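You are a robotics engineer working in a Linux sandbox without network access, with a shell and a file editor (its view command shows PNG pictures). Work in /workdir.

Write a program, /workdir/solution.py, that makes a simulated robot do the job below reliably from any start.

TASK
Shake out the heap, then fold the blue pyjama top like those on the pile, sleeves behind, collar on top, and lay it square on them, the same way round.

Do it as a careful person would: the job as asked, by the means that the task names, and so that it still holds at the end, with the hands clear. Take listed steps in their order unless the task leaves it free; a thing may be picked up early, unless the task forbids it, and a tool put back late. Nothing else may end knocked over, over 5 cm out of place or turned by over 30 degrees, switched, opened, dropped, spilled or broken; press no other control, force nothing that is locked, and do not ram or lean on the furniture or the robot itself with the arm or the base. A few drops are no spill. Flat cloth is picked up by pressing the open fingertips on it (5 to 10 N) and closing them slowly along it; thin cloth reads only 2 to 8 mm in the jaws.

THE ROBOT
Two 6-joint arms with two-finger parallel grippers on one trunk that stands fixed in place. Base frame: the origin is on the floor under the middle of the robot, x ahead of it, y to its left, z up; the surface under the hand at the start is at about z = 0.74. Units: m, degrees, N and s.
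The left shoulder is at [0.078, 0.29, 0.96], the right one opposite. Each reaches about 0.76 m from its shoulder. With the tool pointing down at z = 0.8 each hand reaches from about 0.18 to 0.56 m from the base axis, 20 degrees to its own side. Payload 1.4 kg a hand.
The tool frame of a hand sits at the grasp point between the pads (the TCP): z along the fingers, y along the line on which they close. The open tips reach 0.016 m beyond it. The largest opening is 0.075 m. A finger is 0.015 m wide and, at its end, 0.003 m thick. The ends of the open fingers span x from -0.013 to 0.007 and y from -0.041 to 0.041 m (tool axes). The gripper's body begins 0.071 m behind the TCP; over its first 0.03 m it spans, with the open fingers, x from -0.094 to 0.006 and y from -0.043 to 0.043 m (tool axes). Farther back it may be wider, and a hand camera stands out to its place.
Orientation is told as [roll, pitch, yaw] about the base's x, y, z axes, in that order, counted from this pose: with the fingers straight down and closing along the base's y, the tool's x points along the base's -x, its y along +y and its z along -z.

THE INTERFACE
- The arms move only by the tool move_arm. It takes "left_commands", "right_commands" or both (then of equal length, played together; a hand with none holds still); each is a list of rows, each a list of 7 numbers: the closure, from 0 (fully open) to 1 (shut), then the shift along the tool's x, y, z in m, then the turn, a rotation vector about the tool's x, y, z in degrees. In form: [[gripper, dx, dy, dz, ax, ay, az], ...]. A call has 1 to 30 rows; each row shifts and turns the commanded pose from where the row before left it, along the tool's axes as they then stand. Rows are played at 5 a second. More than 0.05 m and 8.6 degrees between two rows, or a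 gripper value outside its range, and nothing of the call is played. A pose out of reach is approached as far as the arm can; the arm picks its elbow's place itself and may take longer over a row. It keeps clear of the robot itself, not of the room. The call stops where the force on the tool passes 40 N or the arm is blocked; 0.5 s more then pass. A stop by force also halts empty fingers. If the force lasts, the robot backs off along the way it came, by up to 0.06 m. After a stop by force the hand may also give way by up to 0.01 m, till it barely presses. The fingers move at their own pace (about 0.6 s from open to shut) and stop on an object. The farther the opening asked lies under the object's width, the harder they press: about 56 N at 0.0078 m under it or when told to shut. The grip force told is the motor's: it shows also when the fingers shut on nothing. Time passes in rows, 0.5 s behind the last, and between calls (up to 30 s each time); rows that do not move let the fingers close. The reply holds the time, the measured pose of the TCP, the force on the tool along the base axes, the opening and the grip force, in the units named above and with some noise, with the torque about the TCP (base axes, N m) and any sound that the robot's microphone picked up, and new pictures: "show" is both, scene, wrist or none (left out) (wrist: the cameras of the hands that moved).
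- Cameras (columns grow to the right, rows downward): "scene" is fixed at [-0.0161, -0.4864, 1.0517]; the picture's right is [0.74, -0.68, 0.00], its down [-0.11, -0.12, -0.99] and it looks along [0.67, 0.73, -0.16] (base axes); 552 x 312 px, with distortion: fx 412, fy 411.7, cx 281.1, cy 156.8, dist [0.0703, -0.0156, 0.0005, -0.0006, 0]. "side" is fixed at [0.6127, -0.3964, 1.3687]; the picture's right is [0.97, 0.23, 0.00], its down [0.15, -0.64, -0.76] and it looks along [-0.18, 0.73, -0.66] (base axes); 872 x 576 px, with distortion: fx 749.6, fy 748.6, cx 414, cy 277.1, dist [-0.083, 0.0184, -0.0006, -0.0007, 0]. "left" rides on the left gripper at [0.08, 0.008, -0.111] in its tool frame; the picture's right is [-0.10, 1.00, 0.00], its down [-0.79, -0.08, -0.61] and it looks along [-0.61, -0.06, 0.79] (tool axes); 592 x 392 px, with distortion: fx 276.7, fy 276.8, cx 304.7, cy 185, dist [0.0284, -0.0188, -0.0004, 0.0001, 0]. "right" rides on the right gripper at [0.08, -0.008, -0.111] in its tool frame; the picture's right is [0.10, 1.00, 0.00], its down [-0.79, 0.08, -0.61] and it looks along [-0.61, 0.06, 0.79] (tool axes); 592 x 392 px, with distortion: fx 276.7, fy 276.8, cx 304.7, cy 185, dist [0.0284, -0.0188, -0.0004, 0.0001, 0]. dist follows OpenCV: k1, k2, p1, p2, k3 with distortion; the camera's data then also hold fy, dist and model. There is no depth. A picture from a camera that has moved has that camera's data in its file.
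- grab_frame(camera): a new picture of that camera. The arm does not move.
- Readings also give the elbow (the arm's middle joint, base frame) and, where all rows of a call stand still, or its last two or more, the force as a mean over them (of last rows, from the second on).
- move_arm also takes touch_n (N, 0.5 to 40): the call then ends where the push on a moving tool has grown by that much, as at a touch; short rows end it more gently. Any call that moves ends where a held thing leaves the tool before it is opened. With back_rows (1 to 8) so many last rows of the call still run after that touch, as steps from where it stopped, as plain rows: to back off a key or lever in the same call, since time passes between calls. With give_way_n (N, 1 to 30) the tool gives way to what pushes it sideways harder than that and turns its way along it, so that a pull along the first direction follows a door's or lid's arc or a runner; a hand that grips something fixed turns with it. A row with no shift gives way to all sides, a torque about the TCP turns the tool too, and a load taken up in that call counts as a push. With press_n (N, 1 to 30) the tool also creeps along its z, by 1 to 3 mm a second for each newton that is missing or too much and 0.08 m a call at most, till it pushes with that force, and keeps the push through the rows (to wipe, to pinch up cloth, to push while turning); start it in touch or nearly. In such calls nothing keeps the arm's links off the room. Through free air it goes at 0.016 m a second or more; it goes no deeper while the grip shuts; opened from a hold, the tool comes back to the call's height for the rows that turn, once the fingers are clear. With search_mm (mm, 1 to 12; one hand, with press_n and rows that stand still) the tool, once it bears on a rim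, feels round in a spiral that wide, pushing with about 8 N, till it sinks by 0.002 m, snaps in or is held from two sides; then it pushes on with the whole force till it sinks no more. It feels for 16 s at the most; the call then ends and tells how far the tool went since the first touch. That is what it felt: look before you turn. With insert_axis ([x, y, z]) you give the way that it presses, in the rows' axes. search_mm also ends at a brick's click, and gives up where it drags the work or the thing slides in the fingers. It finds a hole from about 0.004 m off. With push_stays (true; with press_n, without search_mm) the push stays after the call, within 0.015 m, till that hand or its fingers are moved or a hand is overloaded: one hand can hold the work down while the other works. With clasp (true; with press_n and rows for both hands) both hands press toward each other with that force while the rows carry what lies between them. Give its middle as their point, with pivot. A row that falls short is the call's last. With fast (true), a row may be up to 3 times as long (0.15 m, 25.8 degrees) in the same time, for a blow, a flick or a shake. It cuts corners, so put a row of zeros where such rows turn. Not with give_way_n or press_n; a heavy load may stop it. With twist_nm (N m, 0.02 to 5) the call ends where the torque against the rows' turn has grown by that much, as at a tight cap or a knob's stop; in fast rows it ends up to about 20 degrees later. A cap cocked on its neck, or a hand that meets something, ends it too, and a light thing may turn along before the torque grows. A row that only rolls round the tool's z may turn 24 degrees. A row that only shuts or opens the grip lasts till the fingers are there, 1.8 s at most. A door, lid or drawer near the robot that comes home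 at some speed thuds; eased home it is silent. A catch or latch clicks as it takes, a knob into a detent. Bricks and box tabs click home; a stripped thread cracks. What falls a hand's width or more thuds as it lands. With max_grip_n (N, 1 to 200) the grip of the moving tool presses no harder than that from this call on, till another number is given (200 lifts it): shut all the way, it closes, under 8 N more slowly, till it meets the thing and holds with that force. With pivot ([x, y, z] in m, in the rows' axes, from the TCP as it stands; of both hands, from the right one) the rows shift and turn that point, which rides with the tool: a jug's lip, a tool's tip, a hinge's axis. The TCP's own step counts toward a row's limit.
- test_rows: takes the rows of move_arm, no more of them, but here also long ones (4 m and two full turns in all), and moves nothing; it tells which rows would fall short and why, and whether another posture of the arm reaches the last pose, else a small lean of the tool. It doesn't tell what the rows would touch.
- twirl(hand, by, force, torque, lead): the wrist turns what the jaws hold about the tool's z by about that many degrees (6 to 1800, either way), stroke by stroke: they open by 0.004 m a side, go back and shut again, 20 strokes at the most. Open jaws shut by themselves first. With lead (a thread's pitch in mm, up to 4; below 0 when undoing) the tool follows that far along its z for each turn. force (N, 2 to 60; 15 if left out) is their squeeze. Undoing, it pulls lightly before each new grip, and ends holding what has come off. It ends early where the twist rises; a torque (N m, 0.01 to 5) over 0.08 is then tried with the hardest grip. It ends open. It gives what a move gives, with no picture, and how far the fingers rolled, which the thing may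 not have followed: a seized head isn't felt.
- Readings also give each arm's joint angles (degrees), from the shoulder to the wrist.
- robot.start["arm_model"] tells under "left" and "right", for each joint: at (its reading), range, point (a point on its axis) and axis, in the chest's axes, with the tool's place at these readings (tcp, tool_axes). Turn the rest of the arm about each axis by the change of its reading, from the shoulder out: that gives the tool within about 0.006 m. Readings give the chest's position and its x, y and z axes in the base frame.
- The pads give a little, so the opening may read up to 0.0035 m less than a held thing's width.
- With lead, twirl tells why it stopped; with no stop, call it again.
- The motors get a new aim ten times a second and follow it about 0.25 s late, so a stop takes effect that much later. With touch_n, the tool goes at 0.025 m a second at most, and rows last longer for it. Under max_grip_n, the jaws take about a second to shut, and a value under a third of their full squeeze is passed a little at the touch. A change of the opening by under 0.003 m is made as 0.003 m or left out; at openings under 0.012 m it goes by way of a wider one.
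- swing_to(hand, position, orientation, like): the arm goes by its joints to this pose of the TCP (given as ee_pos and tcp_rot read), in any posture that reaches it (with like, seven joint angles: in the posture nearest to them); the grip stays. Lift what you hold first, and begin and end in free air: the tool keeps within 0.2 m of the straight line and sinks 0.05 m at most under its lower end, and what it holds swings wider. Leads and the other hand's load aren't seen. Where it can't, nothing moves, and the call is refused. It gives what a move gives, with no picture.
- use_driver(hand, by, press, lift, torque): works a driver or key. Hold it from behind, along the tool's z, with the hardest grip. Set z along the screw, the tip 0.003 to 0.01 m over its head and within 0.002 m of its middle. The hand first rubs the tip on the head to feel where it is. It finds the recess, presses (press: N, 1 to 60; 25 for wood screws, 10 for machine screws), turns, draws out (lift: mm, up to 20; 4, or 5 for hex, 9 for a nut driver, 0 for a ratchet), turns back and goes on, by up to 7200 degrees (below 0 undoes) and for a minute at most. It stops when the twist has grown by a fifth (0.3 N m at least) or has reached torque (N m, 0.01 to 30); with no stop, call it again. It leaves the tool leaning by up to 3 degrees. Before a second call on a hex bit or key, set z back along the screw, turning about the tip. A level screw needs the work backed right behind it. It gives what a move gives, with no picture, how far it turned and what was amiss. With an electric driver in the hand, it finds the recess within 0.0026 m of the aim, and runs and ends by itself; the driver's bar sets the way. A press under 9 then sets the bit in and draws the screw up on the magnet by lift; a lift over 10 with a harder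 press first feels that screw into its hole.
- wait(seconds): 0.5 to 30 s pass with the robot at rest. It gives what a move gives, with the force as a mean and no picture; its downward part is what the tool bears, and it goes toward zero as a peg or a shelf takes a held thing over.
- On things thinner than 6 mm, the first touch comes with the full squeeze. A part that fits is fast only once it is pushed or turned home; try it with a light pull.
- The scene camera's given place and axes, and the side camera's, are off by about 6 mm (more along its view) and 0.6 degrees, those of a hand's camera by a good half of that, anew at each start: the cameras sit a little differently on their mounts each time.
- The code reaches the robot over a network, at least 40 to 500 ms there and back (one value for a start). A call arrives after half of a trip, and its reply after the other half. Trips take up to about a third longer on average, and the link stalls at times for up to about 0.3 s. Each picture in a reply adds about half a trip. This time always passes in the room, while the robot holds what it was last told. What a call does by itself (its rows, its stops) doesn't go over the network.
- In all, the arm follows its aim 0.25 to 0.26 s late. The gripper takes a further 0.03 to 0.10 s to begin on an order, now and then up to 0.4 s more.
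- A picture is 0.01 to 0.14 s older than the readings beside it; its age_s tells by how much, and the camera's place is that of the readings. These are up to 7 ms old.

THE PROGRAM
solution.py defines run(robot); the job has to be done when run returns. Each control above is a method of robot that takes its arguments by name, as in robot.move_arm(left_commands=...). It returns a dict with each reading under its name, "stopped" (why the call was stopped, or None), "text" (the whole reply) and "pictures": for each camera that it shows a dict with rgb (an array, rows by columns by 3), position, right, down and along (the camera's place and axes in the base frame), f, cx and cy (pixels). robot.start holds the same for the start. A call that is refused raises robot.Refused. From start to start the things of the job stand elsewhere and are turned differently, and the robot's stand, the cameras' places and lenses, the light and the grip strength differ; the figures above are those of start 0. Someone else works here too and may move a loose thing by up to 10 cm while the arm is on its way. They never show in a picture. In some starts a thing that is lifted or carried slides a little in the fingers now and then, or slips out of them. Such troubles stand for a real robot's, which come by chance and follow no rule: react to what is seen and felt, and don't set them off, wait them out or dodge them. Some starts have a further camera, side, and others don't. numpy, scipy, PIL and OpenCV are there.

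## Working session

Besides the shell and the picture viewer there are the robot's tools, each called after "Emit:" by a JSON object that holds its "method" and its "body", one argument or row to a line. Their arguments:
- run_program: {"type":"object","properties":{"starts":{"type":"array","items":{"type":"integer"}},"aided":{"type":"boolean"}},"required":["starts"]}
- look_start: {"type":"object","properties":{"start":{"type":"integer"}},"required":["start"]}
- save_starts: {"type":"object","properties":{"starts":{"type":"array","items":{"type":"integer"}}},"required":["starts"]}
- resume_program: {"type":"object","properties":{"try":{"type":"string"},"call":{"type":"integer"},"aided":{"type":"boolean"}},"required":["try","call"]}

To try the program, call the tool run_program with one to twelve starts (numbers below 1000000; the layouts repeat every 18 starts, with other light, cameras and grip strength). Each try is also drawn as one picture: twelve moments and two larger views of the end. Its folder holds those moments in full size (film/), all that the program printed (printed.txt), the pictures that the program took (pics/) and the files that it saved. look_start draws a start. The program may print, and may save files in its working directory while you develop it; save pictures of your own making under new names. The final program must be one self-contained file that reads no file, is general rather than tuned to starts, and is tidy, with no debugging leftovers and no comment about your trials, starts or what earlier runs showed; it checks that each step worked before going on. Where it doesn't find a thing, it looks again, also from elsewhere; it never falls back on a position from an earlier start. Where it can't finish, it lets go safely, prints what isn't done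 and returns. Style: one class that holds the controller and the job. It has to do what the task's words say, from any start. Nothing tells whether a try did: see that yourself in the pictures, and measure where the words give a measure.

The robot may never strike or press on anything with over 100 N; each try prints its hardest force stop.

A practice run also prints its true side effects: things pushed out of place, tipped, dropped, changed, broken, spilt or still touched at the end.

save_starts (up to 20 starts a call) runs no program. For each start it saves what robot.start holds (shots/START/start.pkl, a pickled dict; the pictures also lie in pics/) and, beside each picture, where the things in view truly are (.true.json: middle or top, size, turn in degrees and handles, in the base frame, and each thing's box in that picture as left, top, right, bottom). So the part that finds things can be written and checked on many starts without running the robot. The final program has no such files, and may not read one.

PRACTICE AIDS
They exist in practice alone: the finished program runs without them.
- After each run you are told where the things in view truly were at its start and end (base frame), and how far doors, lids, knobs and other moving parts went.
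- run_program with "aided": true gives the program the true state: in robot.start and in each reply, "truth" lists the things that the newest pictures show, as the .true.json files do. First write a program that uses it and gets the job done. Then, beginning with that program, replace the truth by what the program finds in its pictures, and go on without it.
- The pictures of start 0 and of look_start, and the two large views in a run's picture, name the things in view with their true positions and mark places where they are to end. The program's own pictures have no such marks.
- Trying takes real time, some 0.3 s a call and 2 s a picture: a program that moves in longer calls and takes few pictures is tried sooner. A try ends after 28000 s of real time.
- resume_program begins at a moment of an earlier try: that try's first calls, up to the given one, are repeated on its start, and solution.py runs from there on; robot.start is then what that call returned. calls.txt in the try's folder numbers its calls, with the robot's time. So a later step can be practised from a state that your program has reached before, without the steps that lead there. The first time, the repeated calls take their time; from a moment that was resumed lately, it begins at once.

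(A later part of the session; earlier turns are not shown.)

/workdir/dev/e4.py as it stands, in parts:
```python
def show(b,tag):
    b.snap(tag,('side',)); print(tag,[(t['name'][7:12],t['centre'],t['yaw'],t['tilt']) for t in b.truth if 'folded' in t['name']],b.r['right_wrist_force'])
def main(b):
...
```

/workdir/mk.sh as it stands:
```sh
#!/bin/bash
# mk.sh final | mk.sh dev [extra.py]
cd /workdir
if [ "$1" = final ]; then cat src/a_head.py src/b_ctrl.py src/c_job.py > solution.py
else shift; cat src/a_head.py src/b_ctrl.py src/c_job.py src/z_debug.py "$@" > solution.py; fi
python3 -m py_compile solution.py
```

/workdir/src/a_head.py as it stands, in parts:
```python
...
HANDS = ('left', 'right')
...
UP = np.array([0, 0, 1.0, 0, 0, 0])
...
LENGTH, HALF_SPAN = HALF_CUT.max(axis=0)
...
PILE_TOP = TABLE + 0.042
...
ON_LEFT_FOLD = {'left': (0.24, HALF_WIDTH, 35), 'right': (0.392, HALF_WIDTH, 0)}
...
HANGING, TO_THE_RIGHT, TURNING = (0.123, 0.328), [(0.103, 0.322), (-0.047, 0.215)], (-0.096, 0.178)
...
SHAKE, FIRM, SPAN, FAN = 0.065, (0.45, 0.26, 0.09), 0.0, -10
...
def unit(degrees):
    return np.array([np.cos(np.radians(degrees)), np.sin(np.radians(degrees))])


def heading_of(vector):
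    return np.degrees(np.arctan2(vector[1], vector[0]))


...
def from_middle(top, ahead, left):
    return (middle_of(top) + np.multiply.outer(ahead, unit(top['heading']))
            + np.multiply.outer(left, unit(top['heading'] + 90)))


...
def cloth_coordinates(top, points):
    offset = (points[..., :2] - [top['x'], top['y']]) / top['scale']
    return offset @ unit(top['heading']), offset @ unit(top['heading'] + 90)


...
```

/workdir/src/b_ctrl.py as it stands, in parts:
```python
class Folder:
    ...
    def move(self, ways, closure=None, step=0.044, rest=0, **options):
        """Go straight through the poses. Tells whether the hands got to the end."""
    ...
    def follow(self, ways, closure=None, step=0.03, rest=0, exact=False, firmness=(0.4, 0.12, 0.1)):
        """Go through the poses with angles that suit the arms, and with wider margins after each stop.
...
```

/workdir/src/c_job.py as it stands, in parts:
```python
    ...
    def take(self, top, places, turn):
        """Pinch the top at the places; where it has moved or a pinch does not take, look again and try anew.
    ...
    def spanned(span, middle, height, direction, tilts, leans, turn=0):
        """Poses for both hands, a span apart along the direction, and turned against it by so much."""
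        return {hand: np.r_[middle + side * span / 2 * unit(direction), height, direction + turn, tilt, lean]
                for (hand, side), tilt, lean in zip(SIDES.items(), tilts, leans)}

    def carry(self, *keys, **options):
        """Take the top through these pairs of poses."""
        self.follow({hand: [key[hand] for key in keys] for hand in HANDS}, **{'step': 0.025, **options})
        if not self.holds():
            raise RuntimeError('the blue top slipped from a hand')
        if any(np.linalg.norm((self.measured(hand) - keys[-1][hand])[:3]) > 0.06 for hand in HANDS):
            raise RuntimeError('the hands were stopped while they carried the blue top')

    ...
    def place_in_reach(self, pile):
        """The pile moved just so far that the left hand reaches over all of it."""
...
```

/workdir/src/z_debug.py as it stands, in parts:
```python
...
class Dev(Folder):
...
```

View /workdir/tmp/a.png

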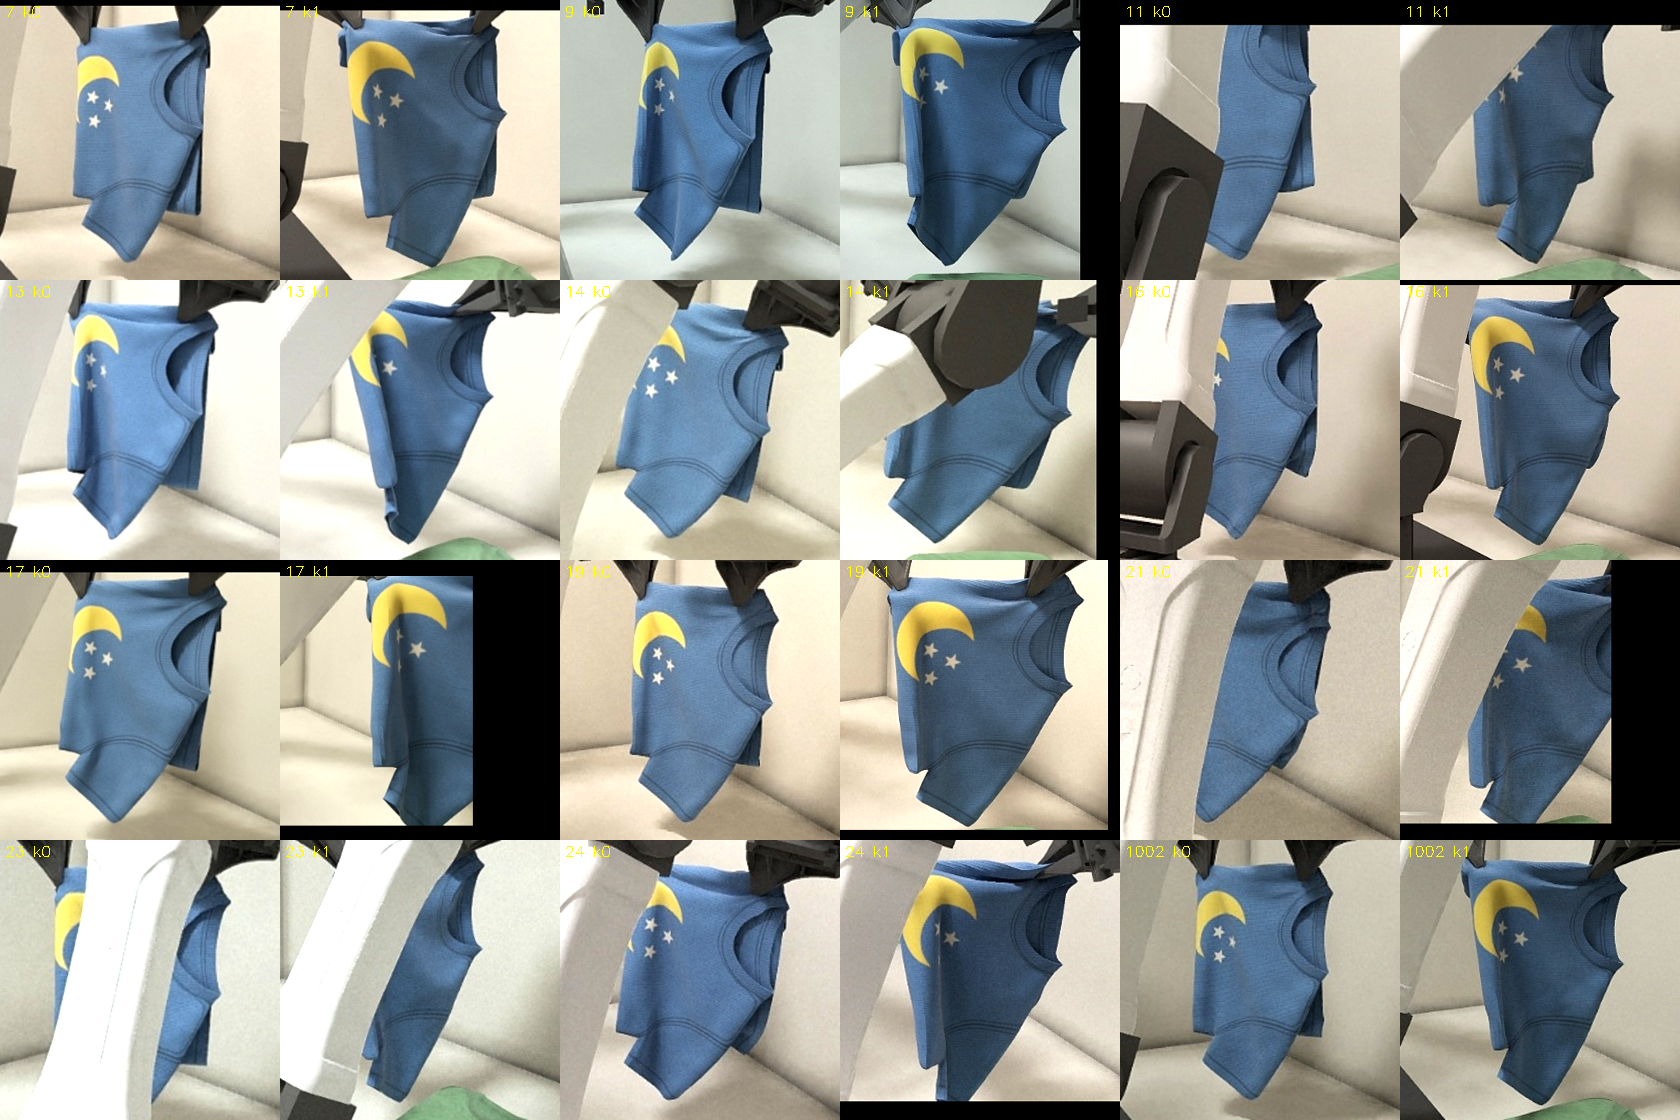

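```bash
cd /workdir && cat tools/ang.py; for s in 13 7 11; do echo == $s; grep -E "^#" runs/020_start$s/log.txt | grep -E "pinch|carry" | tail -14 | cut -c1-200; done; grep -h VARIANT runs/01[2-9]_*/log.txt | sort | uniq -c | cut -c1-200
```

```text
import sys,re,glob,numpy as np
sys.path.insert(0,'/workdir'); from solution import *
for run in [r for g in sys.argv[1].split(',') for r in sorted(glob.glob('/workdir/runs/'+g),key=lambda r:int(r.split('start')[1]))]:
    txt=[l for l in open(run+'/log.txt') if l.startswith('#') and '|l' in l and '|r' in l]
    k=max(i for i,l in enumerate(txt) if ' pinch n6' in l); out=''; ref=None
    for l in [txt[k-2]]+txt[k:]:
        if 'release' in l: break
        P=[np.array((m[0]+' '+m[1]).split(),float) for m in re.findall(r'\|[lr] \[([^]]*)\] \[([^]]*)\]',l)]
        d=P[1][:3]-P[0][:3]; e=d/np.linalg.norm(d); t=[np.degrees(np.arctan2(axes_of(p)[:,2]@e,-axes_of(p)[:,0]@e)) for p in P]; y=[np.degrees(np.arcsin(axes_of(p)[:,1]@e)) for p in P]
        out+=' | %3.0f %2.0f/%3.0f %3.0f/%3.0f'%(np.linalg.norm(d)*1000,t[0],y[0],t[1],y[1])
    print(run.split('start')[1].ljust(4),out)
== 13
#12 68s carry n26 |l [ 0.58  -0.074  0.979] [ 17.  17. -47.] e[-6.  4. -6.] F-2 w3.4 |r [ 0.31  -0.137  0.981] [15.  4. -9.] e[ 1. -1. -4.] F-0 w3.9
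#13 72s carry n15 |l [0.553 0.068 0.821] [ 14.  12. -34.] e[-1. -1. -2.] F-1 w3.4 |r [0.274 0.015 0.825] [ 13.  -0. -15.] e[-3.  5.  2.] F-0 w3.9
#14 74s carry n8 |l [0.541 0.139 0.767] [ 13.  13. -28.] e[ 2. -4.  7.] F-1 w3.4 |r [0.266 0.081 0.761] [ 13.  -4. -13.] e[ 5. -3.  1.] F0 w3.9
#26 114s pinch n3 |l [0.5   0.137 0.769] [-77.  34.   0.] e[4. 0. 7.] F2 w60.0 |r [ 0.526 -0.011  0.766] [-79. -19.   0.] e[-2.  1.  4.] F1 w60.0
#27 116s pinch n1 |l [0.494 0.145 0.752] [-78.  35.  -0.] e[0. 0. 0.] F2 w60.0 |r [ 0.527 -0.016  0.752] [-80. -19.  -0.] e[-2. -0. -0.] F2 w60.0
#28 118s pinch n6 |l [0.497 0.138 0.747] [-79.  36.   0.] e[0. 0. 3.] F8 w60.0 T0.02 |r [ 0.526 -0.009  0.748] [-80. -21.  -0.] e[0. 0. 3.] F7 w60.0 T-0.06
#29 126s pinch n5 |l [0.501 0.131 0.744] [-79.  37.   1.] e[0. 0. 3.] F9 w6.0 T0.06 |r [ 0.528 -0.002  0.745] [-80. -23.   0.] e[0. 0. 3.] F9 w6.4 T-0.01
#30 127s pinch n2 |l [0.496 0.142 0.774] [-79.  37.   1.] e[-0.  4. -6.] F-2 w6.0 |r [ 0.525 -0.013  0.768] [-81. -22.  -0.] e[ -1.  -4. -12.] F-1 w6.3
#31 131s carry n16 |l [0.382 0.096 1.105] [-64.  33.   0.] e[-5.  5. -5.] F-2 w5.3 |r [ 0.453 -0.05   1.098] [-66. -23.  25.] e[  0.  -7. -12.] F-2 w6.3
#32 138s carry n21 |l [ 0.339 -0.102  1.105] [ -3.  28. -41.] e[-7. 11. -5.] F2 w5.1 |r [ 0.492 -0.123  1.099] [-13.  -6.  70.] e[ -4. -10. -11.] F-2 w6.2
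#33 144s carry n18 |l [ 0.344 -0.283  1.   ] [ -2.  27. -47.] e[-3.  1.  3.] F-2 w5.1 |r [ 0.493 -0.276  0.999] [-6. 10. 23.] e[-4.  6.  2.] F-3 w6.0
#34 147s carry n6 |l [ 0.349 -0.333  0.958] [ -2.  27. -56.] e[ 2. -0. -2.] F-0 w5.1 |r [ 0.499 -0.334  0.958] [-3.  8. 13.] e[ 2. -2. -2.] F-2 w6.0
#35 151s carry n12 |l [ 0.346 -0.22   0.83 ] [ -0.  26. -43.] e[-0. -6. -2.] F-2 w5.1 |r [ 0.498 -0.217  0.831] [-1. -7.  9.] e[ 1. -5. -1.] F-1 w6.0
#36 154s carry n6 |l [ 0.349 -0.168  0.806] [ -0.  26. -45.] e[ 3. -1.  0.] F-2 w5.1 |r [ 0.498 -0.166  0.807] [ 0. -6.  8.] e[2. 1. 1.] F2 w6.0
== 7
#12 63s carry n25 |l [ 0.571 -0.075  0.985] [ 16.  17. -46.] e[-0.  3.  0.] F-2 w4.7 |r [ 0.294 -0.138  0.982] [15.  6. -8.] e[ 2. -2. -3.] F1 w4.7
#13 67s carry n16 |l [0.536 0.069 0.819] [ 14.  13. -34.] e[-4. -0. -4.] F0 w4.7 |r [0.258 0.014 0.828] [ 13.  -0. -15.] e[-4.  4.  5.] F1 w4.7
#14 69s carry n8 |l [0.525 0.14  0.765] [ 13.  14. -28.] e[ 0. -3.  5.] F1 w4.7 |r [0.252 0.082 0.759] [ 13.  -7. -11.] e[ 6. -1. -1.] F1 w4.7
#26 105s pinch n3 |l [0.496 0.123 0.766] [-79.  34.  -0.] e[ 2. -1.  4.] F2 w59.7 |r [ 0.518 -0.028  0.767] [-79.  -8.  -0.] e[-3. -3.  5.] F0 w60.1
#27 106s pinch n1 |l [0.491 0.132 0.753] [-80.  35.  -0.] e[-1.  1.  1.] F2 w59.7 |r [ 0.52  -0.027  0.752] [-80.  -8.  -0.] e[-1.  0.  0.] F2 w60.1
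#28 108s pinch n6 |l [0.494 0.126 0.749] [-80.  36.   0.] e[0. 0. 3.] F8 w59.7 T-0.12 |r [ 0.518 -0.023  0.744] [-80. -10.  -0.] e[0. 0. 3.] F11 w60.1 T0.32
#29 116s pinch n5 |l [0.501 0.12  0.745] [-81.  37.   2.] e[0. 0. 3.] F10 w7.4 T0.00 |r [ 0.515 -0.019  0.745] [-81. -11.  -1.] e[0. 0. 3.] F9 w7.4 T-0.01
#30 117s pinch n2 |l [0.488 0.129 0.773] [-81.  36.   1.] e[-6.  3. -7.] F-1 w7.4 |r [ 0.52  -0.025  0.77 ] [-81. -11.  -1.] e[  2.  -3. -10.] F-2 w7.0
#31 121s carry n15 |l [0.385 0.084 1.105] [-66.  33.   3.] e[-4.  3. -5.] F-3 w7.4 |r [ 0.456 -0.063  1.103] [-69. -12.  27.] e[ 5. -5. -7.] F-2 w7.0
#32 127s carry n16 |l [ 0.255 -0.143  1.1  ] [ -2.  27. -40.] e[-11.  12. -10.] F2 w7.0 |r [ 0.417 -0.161  1.1  ] [-6. 12. 38.] e[  1.  -9. -10.] F-0 w6.6
#33 131s carry n14 |l [ 0.268 -0.324  0.996] [ -3.  19. -59.] e[-1.  1. -1.] F-1 w7.0 |r [ 0.419 -0.316  0.999] [-3. 10. 19.] e[-0.  6.  2.] F-3 w6.6
#34 134s carry n5 |l [ 0.267 -0.377  0.96 ] [ -5.  19. -81.] e[-2. -3. -0.] F1 w6.6 |r [ 0.417 -0.372  0.96 ] [-1.  5. 13.] e[-3. -1. -0.] F0 w6.6
#35 137s carry n12 |l [ 0.272 -0.266  0.844] [  1.  21. -45.] e[  4. -12.  12.] F-0 w6.6 |r [ 0.418 -0.255  0.833] [  1. -10.   4.] e[-0. -3.  1.] F0 w6.6
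#36 140s carry n5 |l [ 0.269 -0.215  0.805] [  1.  16. -28.] e[ 2. -6. -1.] F1 w6.6 |r [ 0.42  -0.208  0.805] [  1. -12.   9.] e[ 2. -1. -1.] F1 w6.6
== 11
#12 61s carry n26 |l [ 0.583 -0.074  0.981] [ 17.  17. -47.] e[-3.  4. -4.] F-2 w3.8 |r [ 0.31  -0.138  0.982] [ 15.   4. -10.] e[ 2. -1. -3.] F-0 w4.2
#13 65s carry n16 |l [0.551 0.067 0.818] [ 14.  12. -34.] e[-4. -2. -5.] F-1 w3.6 |r [0.274 0.011 0.826] [ 14.  -1. -15.] e[-3.  1.  3.] F-0 w4.2
#14 68s carry n8 |l [0.539 0.14  0.765] [ 13.  13. -28.] e[-0. -2.  5.] F-1 w3.6 |r [0.264 0.086 0.76 ] [ 13.  -4. -13.] e[ 3.  2. -0.] F0 w4.2
#26 103s pinch n3 |l [0.505 0.137 0.77 ] [-79.  34.   0.] e[3. 1. 8.] F1 w60.0 |r [ 0.525 -0.015  0.765] [-80. -23.   0.] e[-3. -1.  3.] F2 w60.0
#27 104s pinch n1 |l [0.501 0.142 0.752] [-80.  35.  -0.] e[-0. -1.  0.] F2 w60.0 |r [ 0.526 -0.018  0.751] [-81. -23.  -1.] e[-3.  2. -1.] F2 w60.0
#28 106s pinch n6 |l [0.504 0.135 0.748] [-81.  36.   0.] e[0. 0. 3.] F8 w59.9 T-0.08 |r [ 0.526 -0.01   0.748] [-81. -25.  -0.] e[0. 0. 3.] F9 w60.0 T0.02
#29 114s pinch n5 |l [0.515 0.129 0.744] [-81.  37.   3.] e[0. 0. 3.] F9 w4.9 T0.00 |r [ 0.527 -0.003  0.745] [-81. -27.   0.] e[0. 0. 3.] F11 w6.5 T0.08
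#30 115s pinch n3 |l [0.496 0.137 0.77 ] [-81.  36.   1.] e[ -8.   2. -10.] F-2 w4.9 |r [ 0.527 -0.015  0.765] [-81. -26.  -1.] e[  1.  -5. -15.] F-1 w6.3
#31 119s carry n16 |l [0.381 0.09  1.104] [-66.  33.  -0.] e[-9.  1. -6.] F-1 w4.7 |r [ 0.453 -0.053  1.1  ] [-69. -27.  24.] e[  3.  -8. -10.] F-3 w6.3
#32 126s carry n24 |l [ 0.445 -0.113  1.105] [-22.  31. -54.] e[-9.  7. -5.] F2 w4.4 |r [ 0.593 -0.176  1.095] [-56. -46.  87.] e[ -0. -10. -15.] F0 w6.3
#33 132s carry n27 |l [ 0.394 -0.28   0.999] [-19.  31. -50.] e[-7.  1.  2.] F-2 w4.4 |r [ 0.54  -0.323  0.999] [-19.  18.   9.] e[1. 5. 2.] F2 w5.3
#34 135s carry n7 |l [ 0.389 -0.329  0.96 ] [-19.  31. -57.] e[ 4. -1. -0.] F-0 w4.4 |r [ 0.525 -0.382  0.961] [-22.  10.  20.] e[ 0. -8.  1.] F1 w5.3
#35 139s carry n12 |l [ 0.427 -0.218  0.831] [-18.  26. -51.] e[ 4. -3. -1.] F1 w4.4 |r [ 0.559 -0.269  0.831] [-22.  -2.  26.] e[-3. -8. -1.] F0 w5.3
#36 141s carry n9 |l [ 0.438 -0.174  0.803] [-19.  26. -50.] e[ 0. -3. -3.] F-2 w4.4 |r [ 0.577 -0.217  0.806] [-23.  -4.  34.] e[ 1.  1. -0.] F0 w5.3
      1 VARIANT {'FIRM': (0.4, 0.12, 0.1), 'ON_LEFT_FOLD': {'left': (0.24, 0.094, 30), 'right': (0.392, 0.085, 2)}}
      4 VARIANT {'FIRM': (0.4, 0.12, 0.1)}
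      3 VARIANT {'ON_LEFT_FOLD': {'left': (0.24, 0.094, 30), 'right': (0.392, 0.085, 2)}}
      1 VARIANT {'back': -20}
      1 VARIANT {'back': 0}
      2 VARIANT {'grip': 0.12}
      2 VARIANT {'grip': 0.155}
      1 VARIANT {'keys': [(0.13, 0.335), [(0.1, 0.325), (-0.05, 0.215)], [(-0.095, 0.15)], [(0.01, 0.06)], [(0.05, 0.032), (0.076, 0.024)]], 'back': -20}
      2 VARIANT {'keys': [(0.13, 0.335), [(0.1, 0.325), (-0.05, 0.215)], [(-0.095, 0.15)], [(0.01, 0.06)], [(0.05, 0.032), (0.076, 0.024)]]}
      1 VARIANT {'keys': [(0.13, 0.335), [(0.11, 0.325), (-0.045, 0.215, 7)], [(-0.092, 0.178, 6)], [(0.03, 0.05, 2)], [(0.05, 0.032), (0.076, 0.024)]], 'back': -20}
      1 VARIANT {'keys': [(0.13, 0.335), [(0.11, 0.325), (-0.045, 0.215, 7)], [(-0.092, 0.178, 6)], [(0.03, 0.05, 2)], [(0.05, 0.032), (0.076, 0.024)]], 'back': 0}
      1 VARIANT {'keys': [(0.13, 0.335), [(0.11, 0.325), (-0.045, 0.215, 7)], [(-0.092, 0.178, 6)], [(0.03, 0.05, 2)], [(0.05, 0.032), (0.076, 0.024)]]}
      1 VARIANT {'pinch': {'opening': 0.075}, 'grip': 0.12}
      2 VARIANT {'pinch': {'opening': 0.075}}
      1 VARIANT {'pinch': {'press': 10}, 'grip': 0.12}
      2 VARIANT {'pinch': {'press': 10}}
     10 VARIANT {}
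```

```bash
cd /workdir && cat tools/zoom.py; ls runs/020_start13 | head -80 | tr '\n' ' '; for s in 7 9 11 13 14 16 17 19 21 23 24 1002; do ls runs/020_start$s | grep -c side; done | tr '\n' ' '
```

```text
import cv2,numpy as np,sys,glob,re,os
def crop(f,size):
    im=cv2.imread(f); b=im.astype(int); m=((b[...,0]-b[...,2])>25).astype(np.uint8); m=cv2.erode(m,np.ones((3,3)))
    ys,xs=np.nonzero(m)
    if len(xs)<200: return None
    cx,cy=(xs.min()+xs.max())//2,(ys.min()+ys.max())//2; r=max(np.ptp(xs),np.ptp(ys))//2+25
    p=cv2.copyMakeBorder(im,r,r,r,r,cv2.BORDER_CONSTANT); c=cv2.resize(p[cy:cy+2*r,cx:cx+2*r],(size,size),interpolation=cv2.INTER_CUBIC)
    cv2.putText(c,f.split('runs/')[1].replace('_start','s').replace('/v_',' ')[:-4],(4,16),0,0.5,(0,255,255),1); return c
os.chdir('/workdir')
fs=[f for r in sys.argv[1].split(',') for f in sorted(glob.glob(f'runs/{r}/v_*')) if re.search(sys.argv[2],os.path.basename(f))]
cols,size=int(sys.argv[3]),int(sys.argv[4]); ims=[c for c in (crop(f,size) for f in fs) if c is not None]
ims+=[np.zeros((size,size,3),np.uint8)]*(-len(ims)%cols)
cv2.imwrite(sys.argv[5] if len(sys.argv)>5 else 'tmp/a.png',np.vstack([np.hstack(ims[i:i+cols]) for i in range(0,len(ims),cols)]))
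calls.txt film film.png log.pkl log.txt pics printed.txt solution.py v_000_see_side.jpg v_001_look_left.jpg v_001_look_right.jpg v_002_look_left.jpg v_002_look_right.jpg v_003_look_left.jpg v_003_look_right.jpg v_003_see_side.jpg v_004_look_left.jpg v_004_look_right.jpg v_009_pinch_scene.jpg v_009_pinch_side.jpg v_011_shake_scene.jpg v_011_shake_side.jpg v_017_look_left.jpg v_017_look_right.jpg v_017_see_side.jpg v_018_look_left.jpg v_018_look_right.jpg v_018_see_side.jpg v_023_look_left.jpg v_023_look_right.jpg v_023_see_side.jpg v_024_look_left.jpg v_024_look_right.jpg v_024_see_side.jpg v_025_look_left.jpg v_025_look_right.jpg v_030_pinch_scene.jpg v_030_pinch_side.jpg v_031_carry_scene.jpg v_031_carry_side.jpg v_032_carry_scene.jpg v_032_carry_side.jpg v_033_carry_scene.jpg v_033_carry_side.jpg v_034_carry_scene.jpg v_034_carry_side.jpg v_035_carry_scene.jpg v_035_carry_side.jpg v_036_carry_scene.jpg v_036_carry_side.jpg v_039_look_left.jpg v_039_look_right.jpg v_039_see_side.jpg v_040_laid_scene.jpg v_040_laid_side.jpg v_045_look_left.jpg v_045_look_right.jpg v_045_see_side.jpg v_046_back_scene.jpg v_046_back_side.jpg v_046_end_scene.jpg v_046_end_side.jpg 20 20 20 20 20 20 18 20 20 20 21 20 
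```

```bash
cd /workdir && python3 tools/zoom.py '020_start13,020_start11,020_start7' '(03._(carry|pinch)|laid)_side' 8 240; python3 - <<'E'
import cv2
a=cv2.imread('/workdir/tmp/a.png'); print(a.shape)
E
python3 tools/zoom.py '020_start13,020_start11' '(03._(carry|pinch)|laid)_scene' 4 400 tmp/b.png
```

```text
(720, 1920, 3)
```

View /workdir/tmp/b.png

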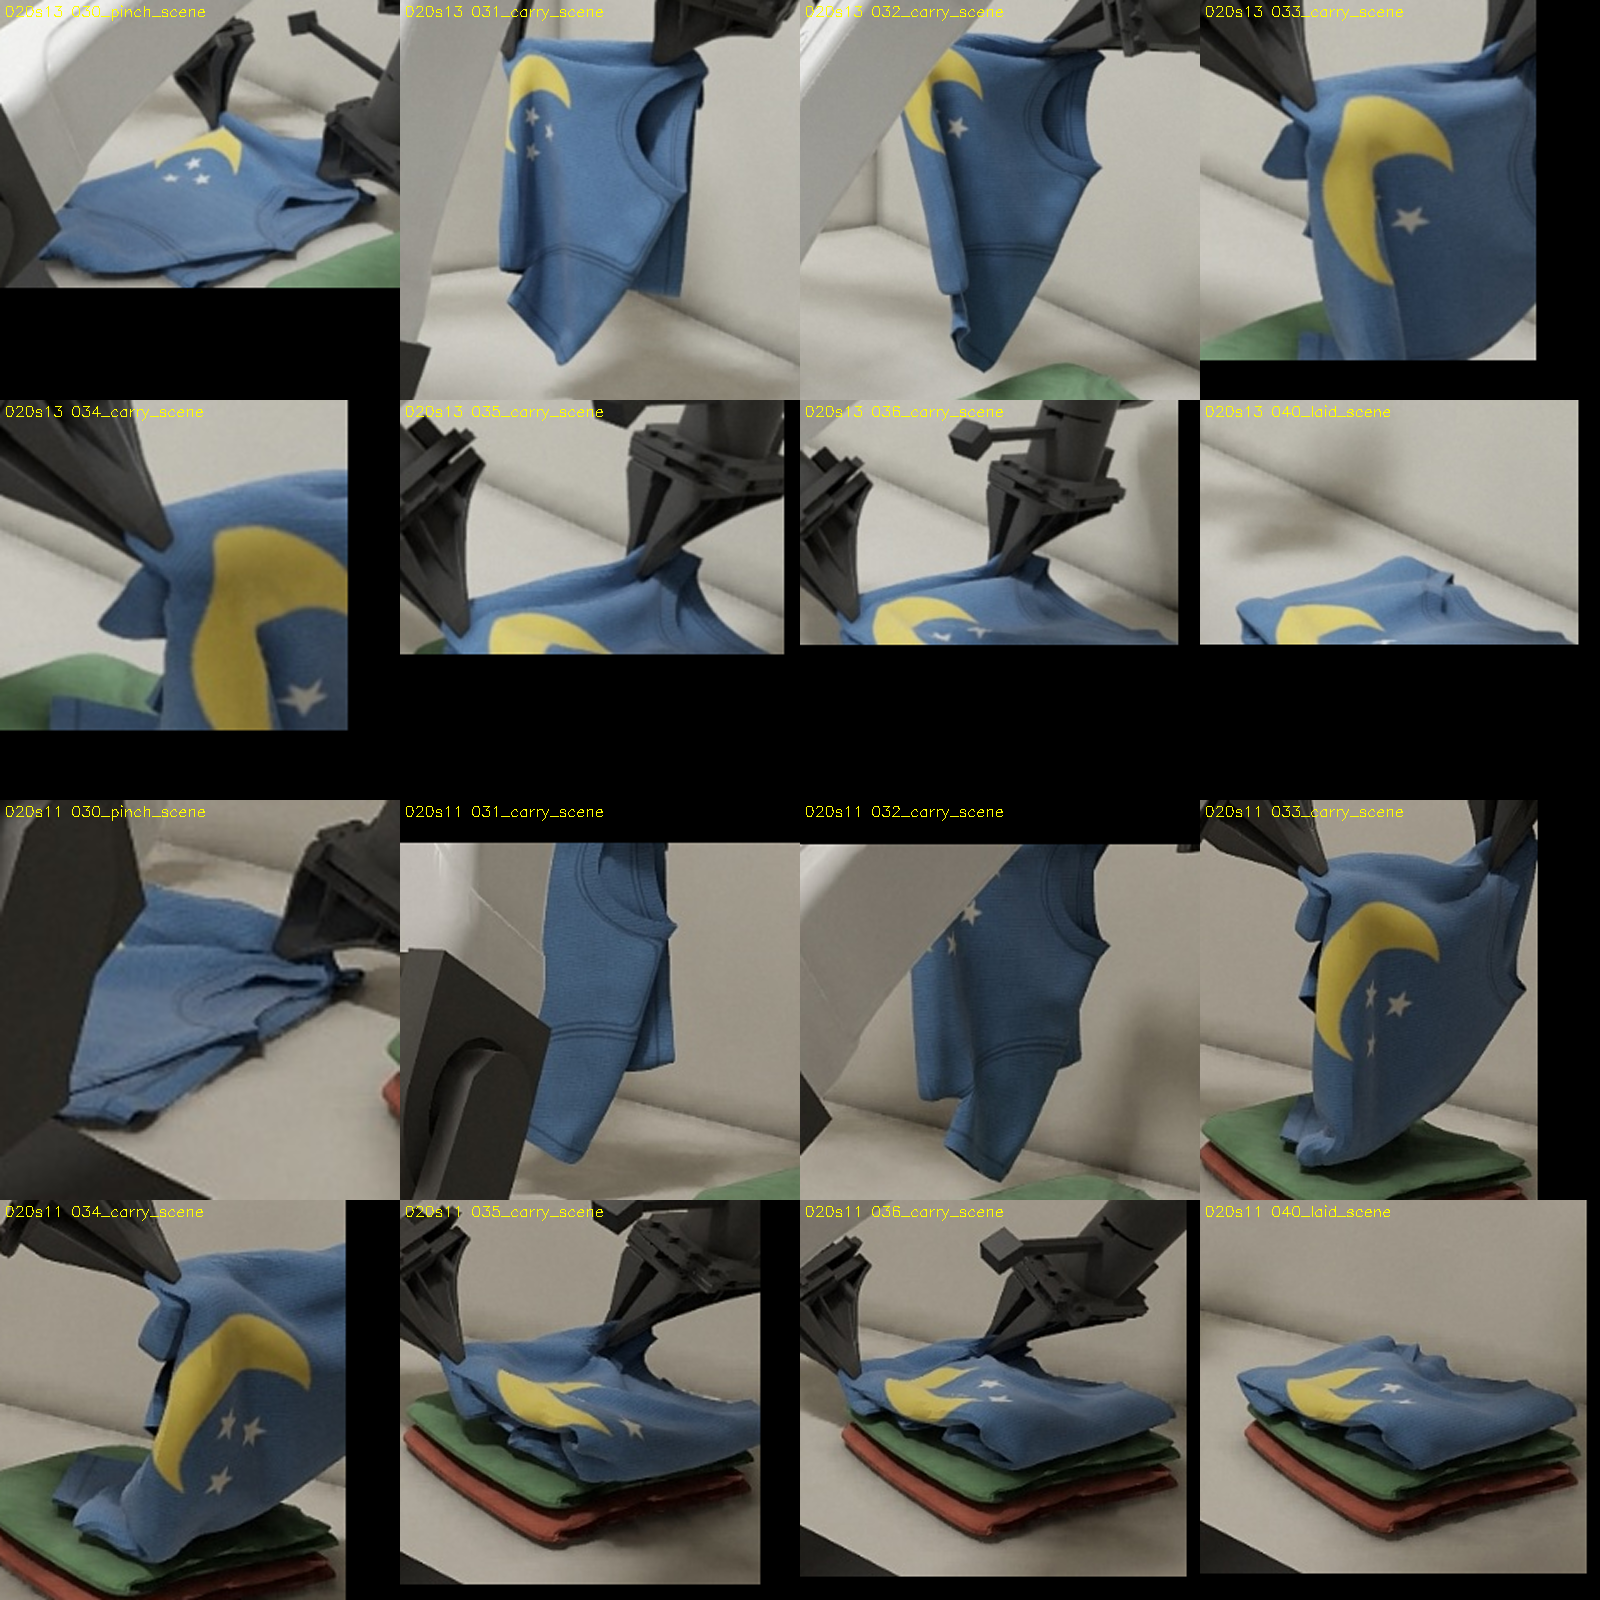

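```bash
cd /workdir && cat > dev/probe.py <<'E'

def _fold(s, top):
    top, touch = s.take(top, ON_LEFT_FOLD, 0)
    left, right = touch['left'], touch['right']
    middle, direction = (left + right)[:2] / 2, heading_of(left - right)
    span, tilts = np.linalg.norm((left - right)[:2]) + SPAN, np.array([left[4] + FAN, right[4]])
    ahead = cloth_coordinates(top, middle)[0] - (LENGTH + top['crease']) / 2
    heading = s.pile['heading']
    def key(aside, height):
        high = max(height - 0.08, 0) / 0.24
        return s.spanned(span, from_middle(s.pile, ahead, aside), PILE_TOP + height, heading + 180, tilts + [0, 6 * high], (-50, 35 * high), -180)
    s.carry(s.spanned(span, middle - [0.05, 0], 0.98, direction, tilts, (-10, 10), -180),
            s.spanned(span, np.array([0.42, middle[1] - 0.04]), 1.11, direction + 15, tilts, (-20, 30), -180), firmness=FIRM)
    s.carry(key(*HANGING), rest=4, firmness=FIRM)
    base = {h: s.aim[h].copy() for h in HANDS}
    a = np.r_[unit(heading), 0, 0, 0, 0]; Z = np.zeros(6); Y, T, L = np.eye(6)[3:]
    def shot(tag):
        print('  PROBE', tag, s.reading['left_wrist_force'], s.reading['right_wrist_force']); s.shot('p' + tag, ('scene', 'side'))
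    shot('base')
    for tag, dl, dr, firm in (('span', -0.015 * a, Z, 3), ('back', Z, Z, 3), ('skew', -0.025 * UP, Z, 3), ('back2', Z, Z, 3),
                        ('lyaw+', 20 * Y, Z, (3, 1, 0.1)), ('lyaw-', -20 * Y, Z, (3, 1, 0.1)), ('ltilt', -15 * T, Z, (1, 3, 0.1)), ('back3', Z, Z, 3)):
        s.follow({'left': base['left'] + dl, 'right': base['right'] + dr}, step=0.01, rest=4, firmness=firm if np.ndim(firm) else (firm,) * 3)
        shot(tag)
    s.move({hand: [aim - 0.04 * UP, aim] * 2 for hand, aim in s.aim.items()}, step=0.1, rest=5, fast=True); shot('shake')
    raise SystemExit if s.dry else RuntimeError('probe over')
Dev.fold_sides_onto_pile = _fold
def _bring(s): s.pile = s.place_in_reach(s.pile)
Dev.bring_pile_in_reach = _bring
Dev.let_go = lambda s: None
E
./mk.sh dev dev/probe.py; cat tools/dry.py | head -60; python3 tools/dry.py 13 2>&1 | tail -22 | cut -c1-210
```

```text
import sys,pickle,json,glob,importlib.util,os,numpy as np
from scipy.spatial.transform import Rotation as Rot
sp=importlib.util.spec_from_file_location('sol','/workdir/solution.py'); S=importlib.util.module_from_spec(sp); sp.loader.exec_module(S)
R0=np.diag([-1.,1,-1])
class Fake:
    class Refused(Exception): pass
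    def __init__(s,n):
        s.start=pickle.load(open(f'/workdir/shots/{n}/start.pkl','rb')); th={}
        for f in glob.glob(f'/workdir/shots/{n if n else 18}/pics/*.true.json'):
            for t in json.load(open(f))['things']: th[t['name']]=t
        s.th=th; s.r=dict(s.start); s.dry=True
        s.p={h:(np.array(s.r[h+'_ee_pos']),Rot.from_euler('xyz',s.r[h+'_tcp_rot'],degrees=True).as_matrix()@R0) for h in S.HANDS}
        T=th['blue pyjama top']; s.walls=(T['centre'][0]+0.232,T['centre'][1]+0.46,T['centre'][1]-0.69); s.worst=[1,1,1]
    def locate(s,b,colour,top,cal):
        q=dict(seen=1,agrees=1,sticks_out=0)
        if cal:
            T=s.th['blue pyjama top']; oc=np.array(T['own_corners'])[:,:2]; o=(oc[0]+oc[1])/2
            return S.outline(x=o[0],y=o[1],heading=S.heading_of(T['neck'][:2]-o),errors={h:np.zeros(12) for h in S.HANDS},**q)
        if colour=='green' and not getattr(b,'pushed',0):
            G=s.th['folded green pyjama top']; a=G['yaw']+90; x,y=G['centre'][:2]-0.3415*S.unit(a); return {**top,'x':x,'y':y,'heading':a,**q}
        return {**top,**q}
    def move_arm(s,**k):
        s.r=dict(s.r); s.r['pictures']={}
        for h in S.HANDS:
            rows=k.get(h+'_commands') or []; p,R=s.p[h]; assert len(rows)<=30
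            for r in rows:
                m=3 if k.get('fast') else 1
                assert np.linalg.norm(r[1:4])<=0.05*m and np.linalg.norm(r[4:])<=8.6*m,r
                p=p+R@r[1:4]; R=R@Rot.from_rotvec(r[4:],degrees=True).as_matrix(); s.r[h+'_grip_width']=max(0.075*(1-r[0]),0.004)
                B=S.posture(h,S.pose_of(p+S.TIP*R[:,2],R),np.zeros(6))[1]; ok=B[:,0]>s.walls[0]-0.55
                c=[(s.walls[0]-B[:,0]-S.RADII).min(),(s.walls[1]-B[:,1]-S.RADII)[ok].min(),(B[:,1]-s.walls[2]-S.RADII)[ok].min()]; s.worst=np.minimum(s.worst,c)
            s.p[h]=(p,R); s.r[h+'_ee_pos']=p.tolist(); s.r[h+'_tcp_rot']=Rot.from_matrix(R@R0).as_euler('xyz',degrees=True).tolist()
        s.r['time_s']+=0.9+0.2*max(len(k.get(h+'_commands') or []) for h in S.HANDS); return s.r
    def wait(s,seconds): return s.r
os.chdir('/workdir/tmp')
for n in sys.argv[1:]:
    print('=====',n); f=Fake(int(n)); S.run(f); print('WALLS far/left/right',f.worst,'time %.0f'%f.r['time_s'])
#26 72s carry n15 |l [0.383 0.092 1.113] [-61.  30.   2.] e[0. 0. 3.] F0 w4.0 |r [ 0.457 -0.053  1.113] [-64. -14.  27.] e[ 0. -0.  3.] F-0 w4.0
#27 77s carry n15 |l [ 0.337 -0.117  1.113] [ -1.  25. -38.] e[0. 0. 3.] F0 w4.0 |r [ 0.499 -0.116  1.113] [-5.  6. 61.] e[ 0. -0.  3.] F-0 w4.0
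  PROBE base [-1.0, 1.3, 0.3] [-0.6, -0.2, -0.5]
#28 79s _fold n2 |l [ 0.322 -0.117  1.113] [ -1.  25. -38.] e[0. 0. 3.] F0 w4.0 |r [ 0.499 -0.116  1.113] [-5.  6. 61.] e[ 0. -0.  3.] F-0 w4.0
  PROBE span [-1.0, 1.3, 0.3] [-0.6, -0.2, -0.5]
#29 81s _fold n2 |l [ 0.337 -0.117  1.113] [ -1.  25. -38.] e[0. 0. 3.] F0 w4.0 |r [ 0.499 -0.116  1.113] [-5.  6. 61.] e[ 0. -0.  3.] F-0 w4.0
  PROBE back [-1.0, 1.3, 0.3] [-0.6, -0.2, -0.5]
#30 83s _fold n3 |l [ 0.337 -0.117  1.088] [ -1.  25. -38.] e[0. 0. 3.] F0 w4.0 |r [ 0.499 -0.116  1.113] [-5.  6. 61.] e[ 0. -0.  3.] F-0 w4.0
  PROBE skew [-1.0, 1.3, 0.3] [-0.6, -0.2, -0.5]
#31 85s _fold n3 |l [ 0.337 -0.117  1.113] [ -1.  25. -38.] e[0. 0. 3.] F0 w4.0 |r [ 0.499 -0.116  1.113] [-5.  6. 61.] e[ 0. -0.  3.] F-0 w4.0
  PROBE back2 [-1.0, 1.3, 0.3] [-0.6, -0.2, -0.5]
#32 88s _fold n3 |l [ 0.337 -0.117  1.113] [ 19.  25. -38.] e[0. 0. 3.] F0 w4.0 |r [ 0.499 -0.116  1.113] [-5.  6. 61.] e[ 0. -0.  3.] F-0 w4.0
  PROBE lyaw+ [-1.0, 1.3, 0.3] [-0.6, -0.2, -0.5]
#33 90s _fold n5 |l [ 0.337 -0.117  1.113] [-20.  25. -38.] e[0. 0. 3.] F0 w4.0 |r [ 0.499 -0.116  1.113] [-5.  6. 61.] e[ 0. -0.  3.] F-0 w4.0
  PROBE lyaw- [-1.0, 1.3, 0.3] [-0.6, -0.2, -0.5]
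#34 93s _fold n5 |l [ 0.337 -0.117  1.113] [ -1.  10. -39.] e[0. 0. 3.] F0 w4.0 |r [ 0.499 -0.116  1.113] [-5.  6. 61.] e[ 0. -0.  3.] F-0 w4.0
  PROBE ltilt [-1.0, 1.3, 0.3] [-0.6, -0.2, -0.5]
#35 95s _fold n2 |l [ 0.337 -0.117  1.113] [ -1.  25. -38.] e[0. 0. 3.] F0 w4.0 |r [ 0.499 -0.116  1.113] [-5.  6. 61.] e[ 0. -0.  3.] F-0 w4.0
  PROBE back3 [-1.0, 1.3, 0.3] [-0.6, -0.2, -0.5]
#36 98s _fold n4 |l [ 0.337 -0.117  1.113] [ -1.  25. -38.] e[0. 0. 3.] F0 w4.0 |r [ 0.499 -0.116  1.113] [-5.  6. 61.] e[ 0. -0.  3.] F-0 w4.0
  PROBE shake [-1.0, 1.3, 0.3] [-0.6, -0.2, -0.5]
real 2
```

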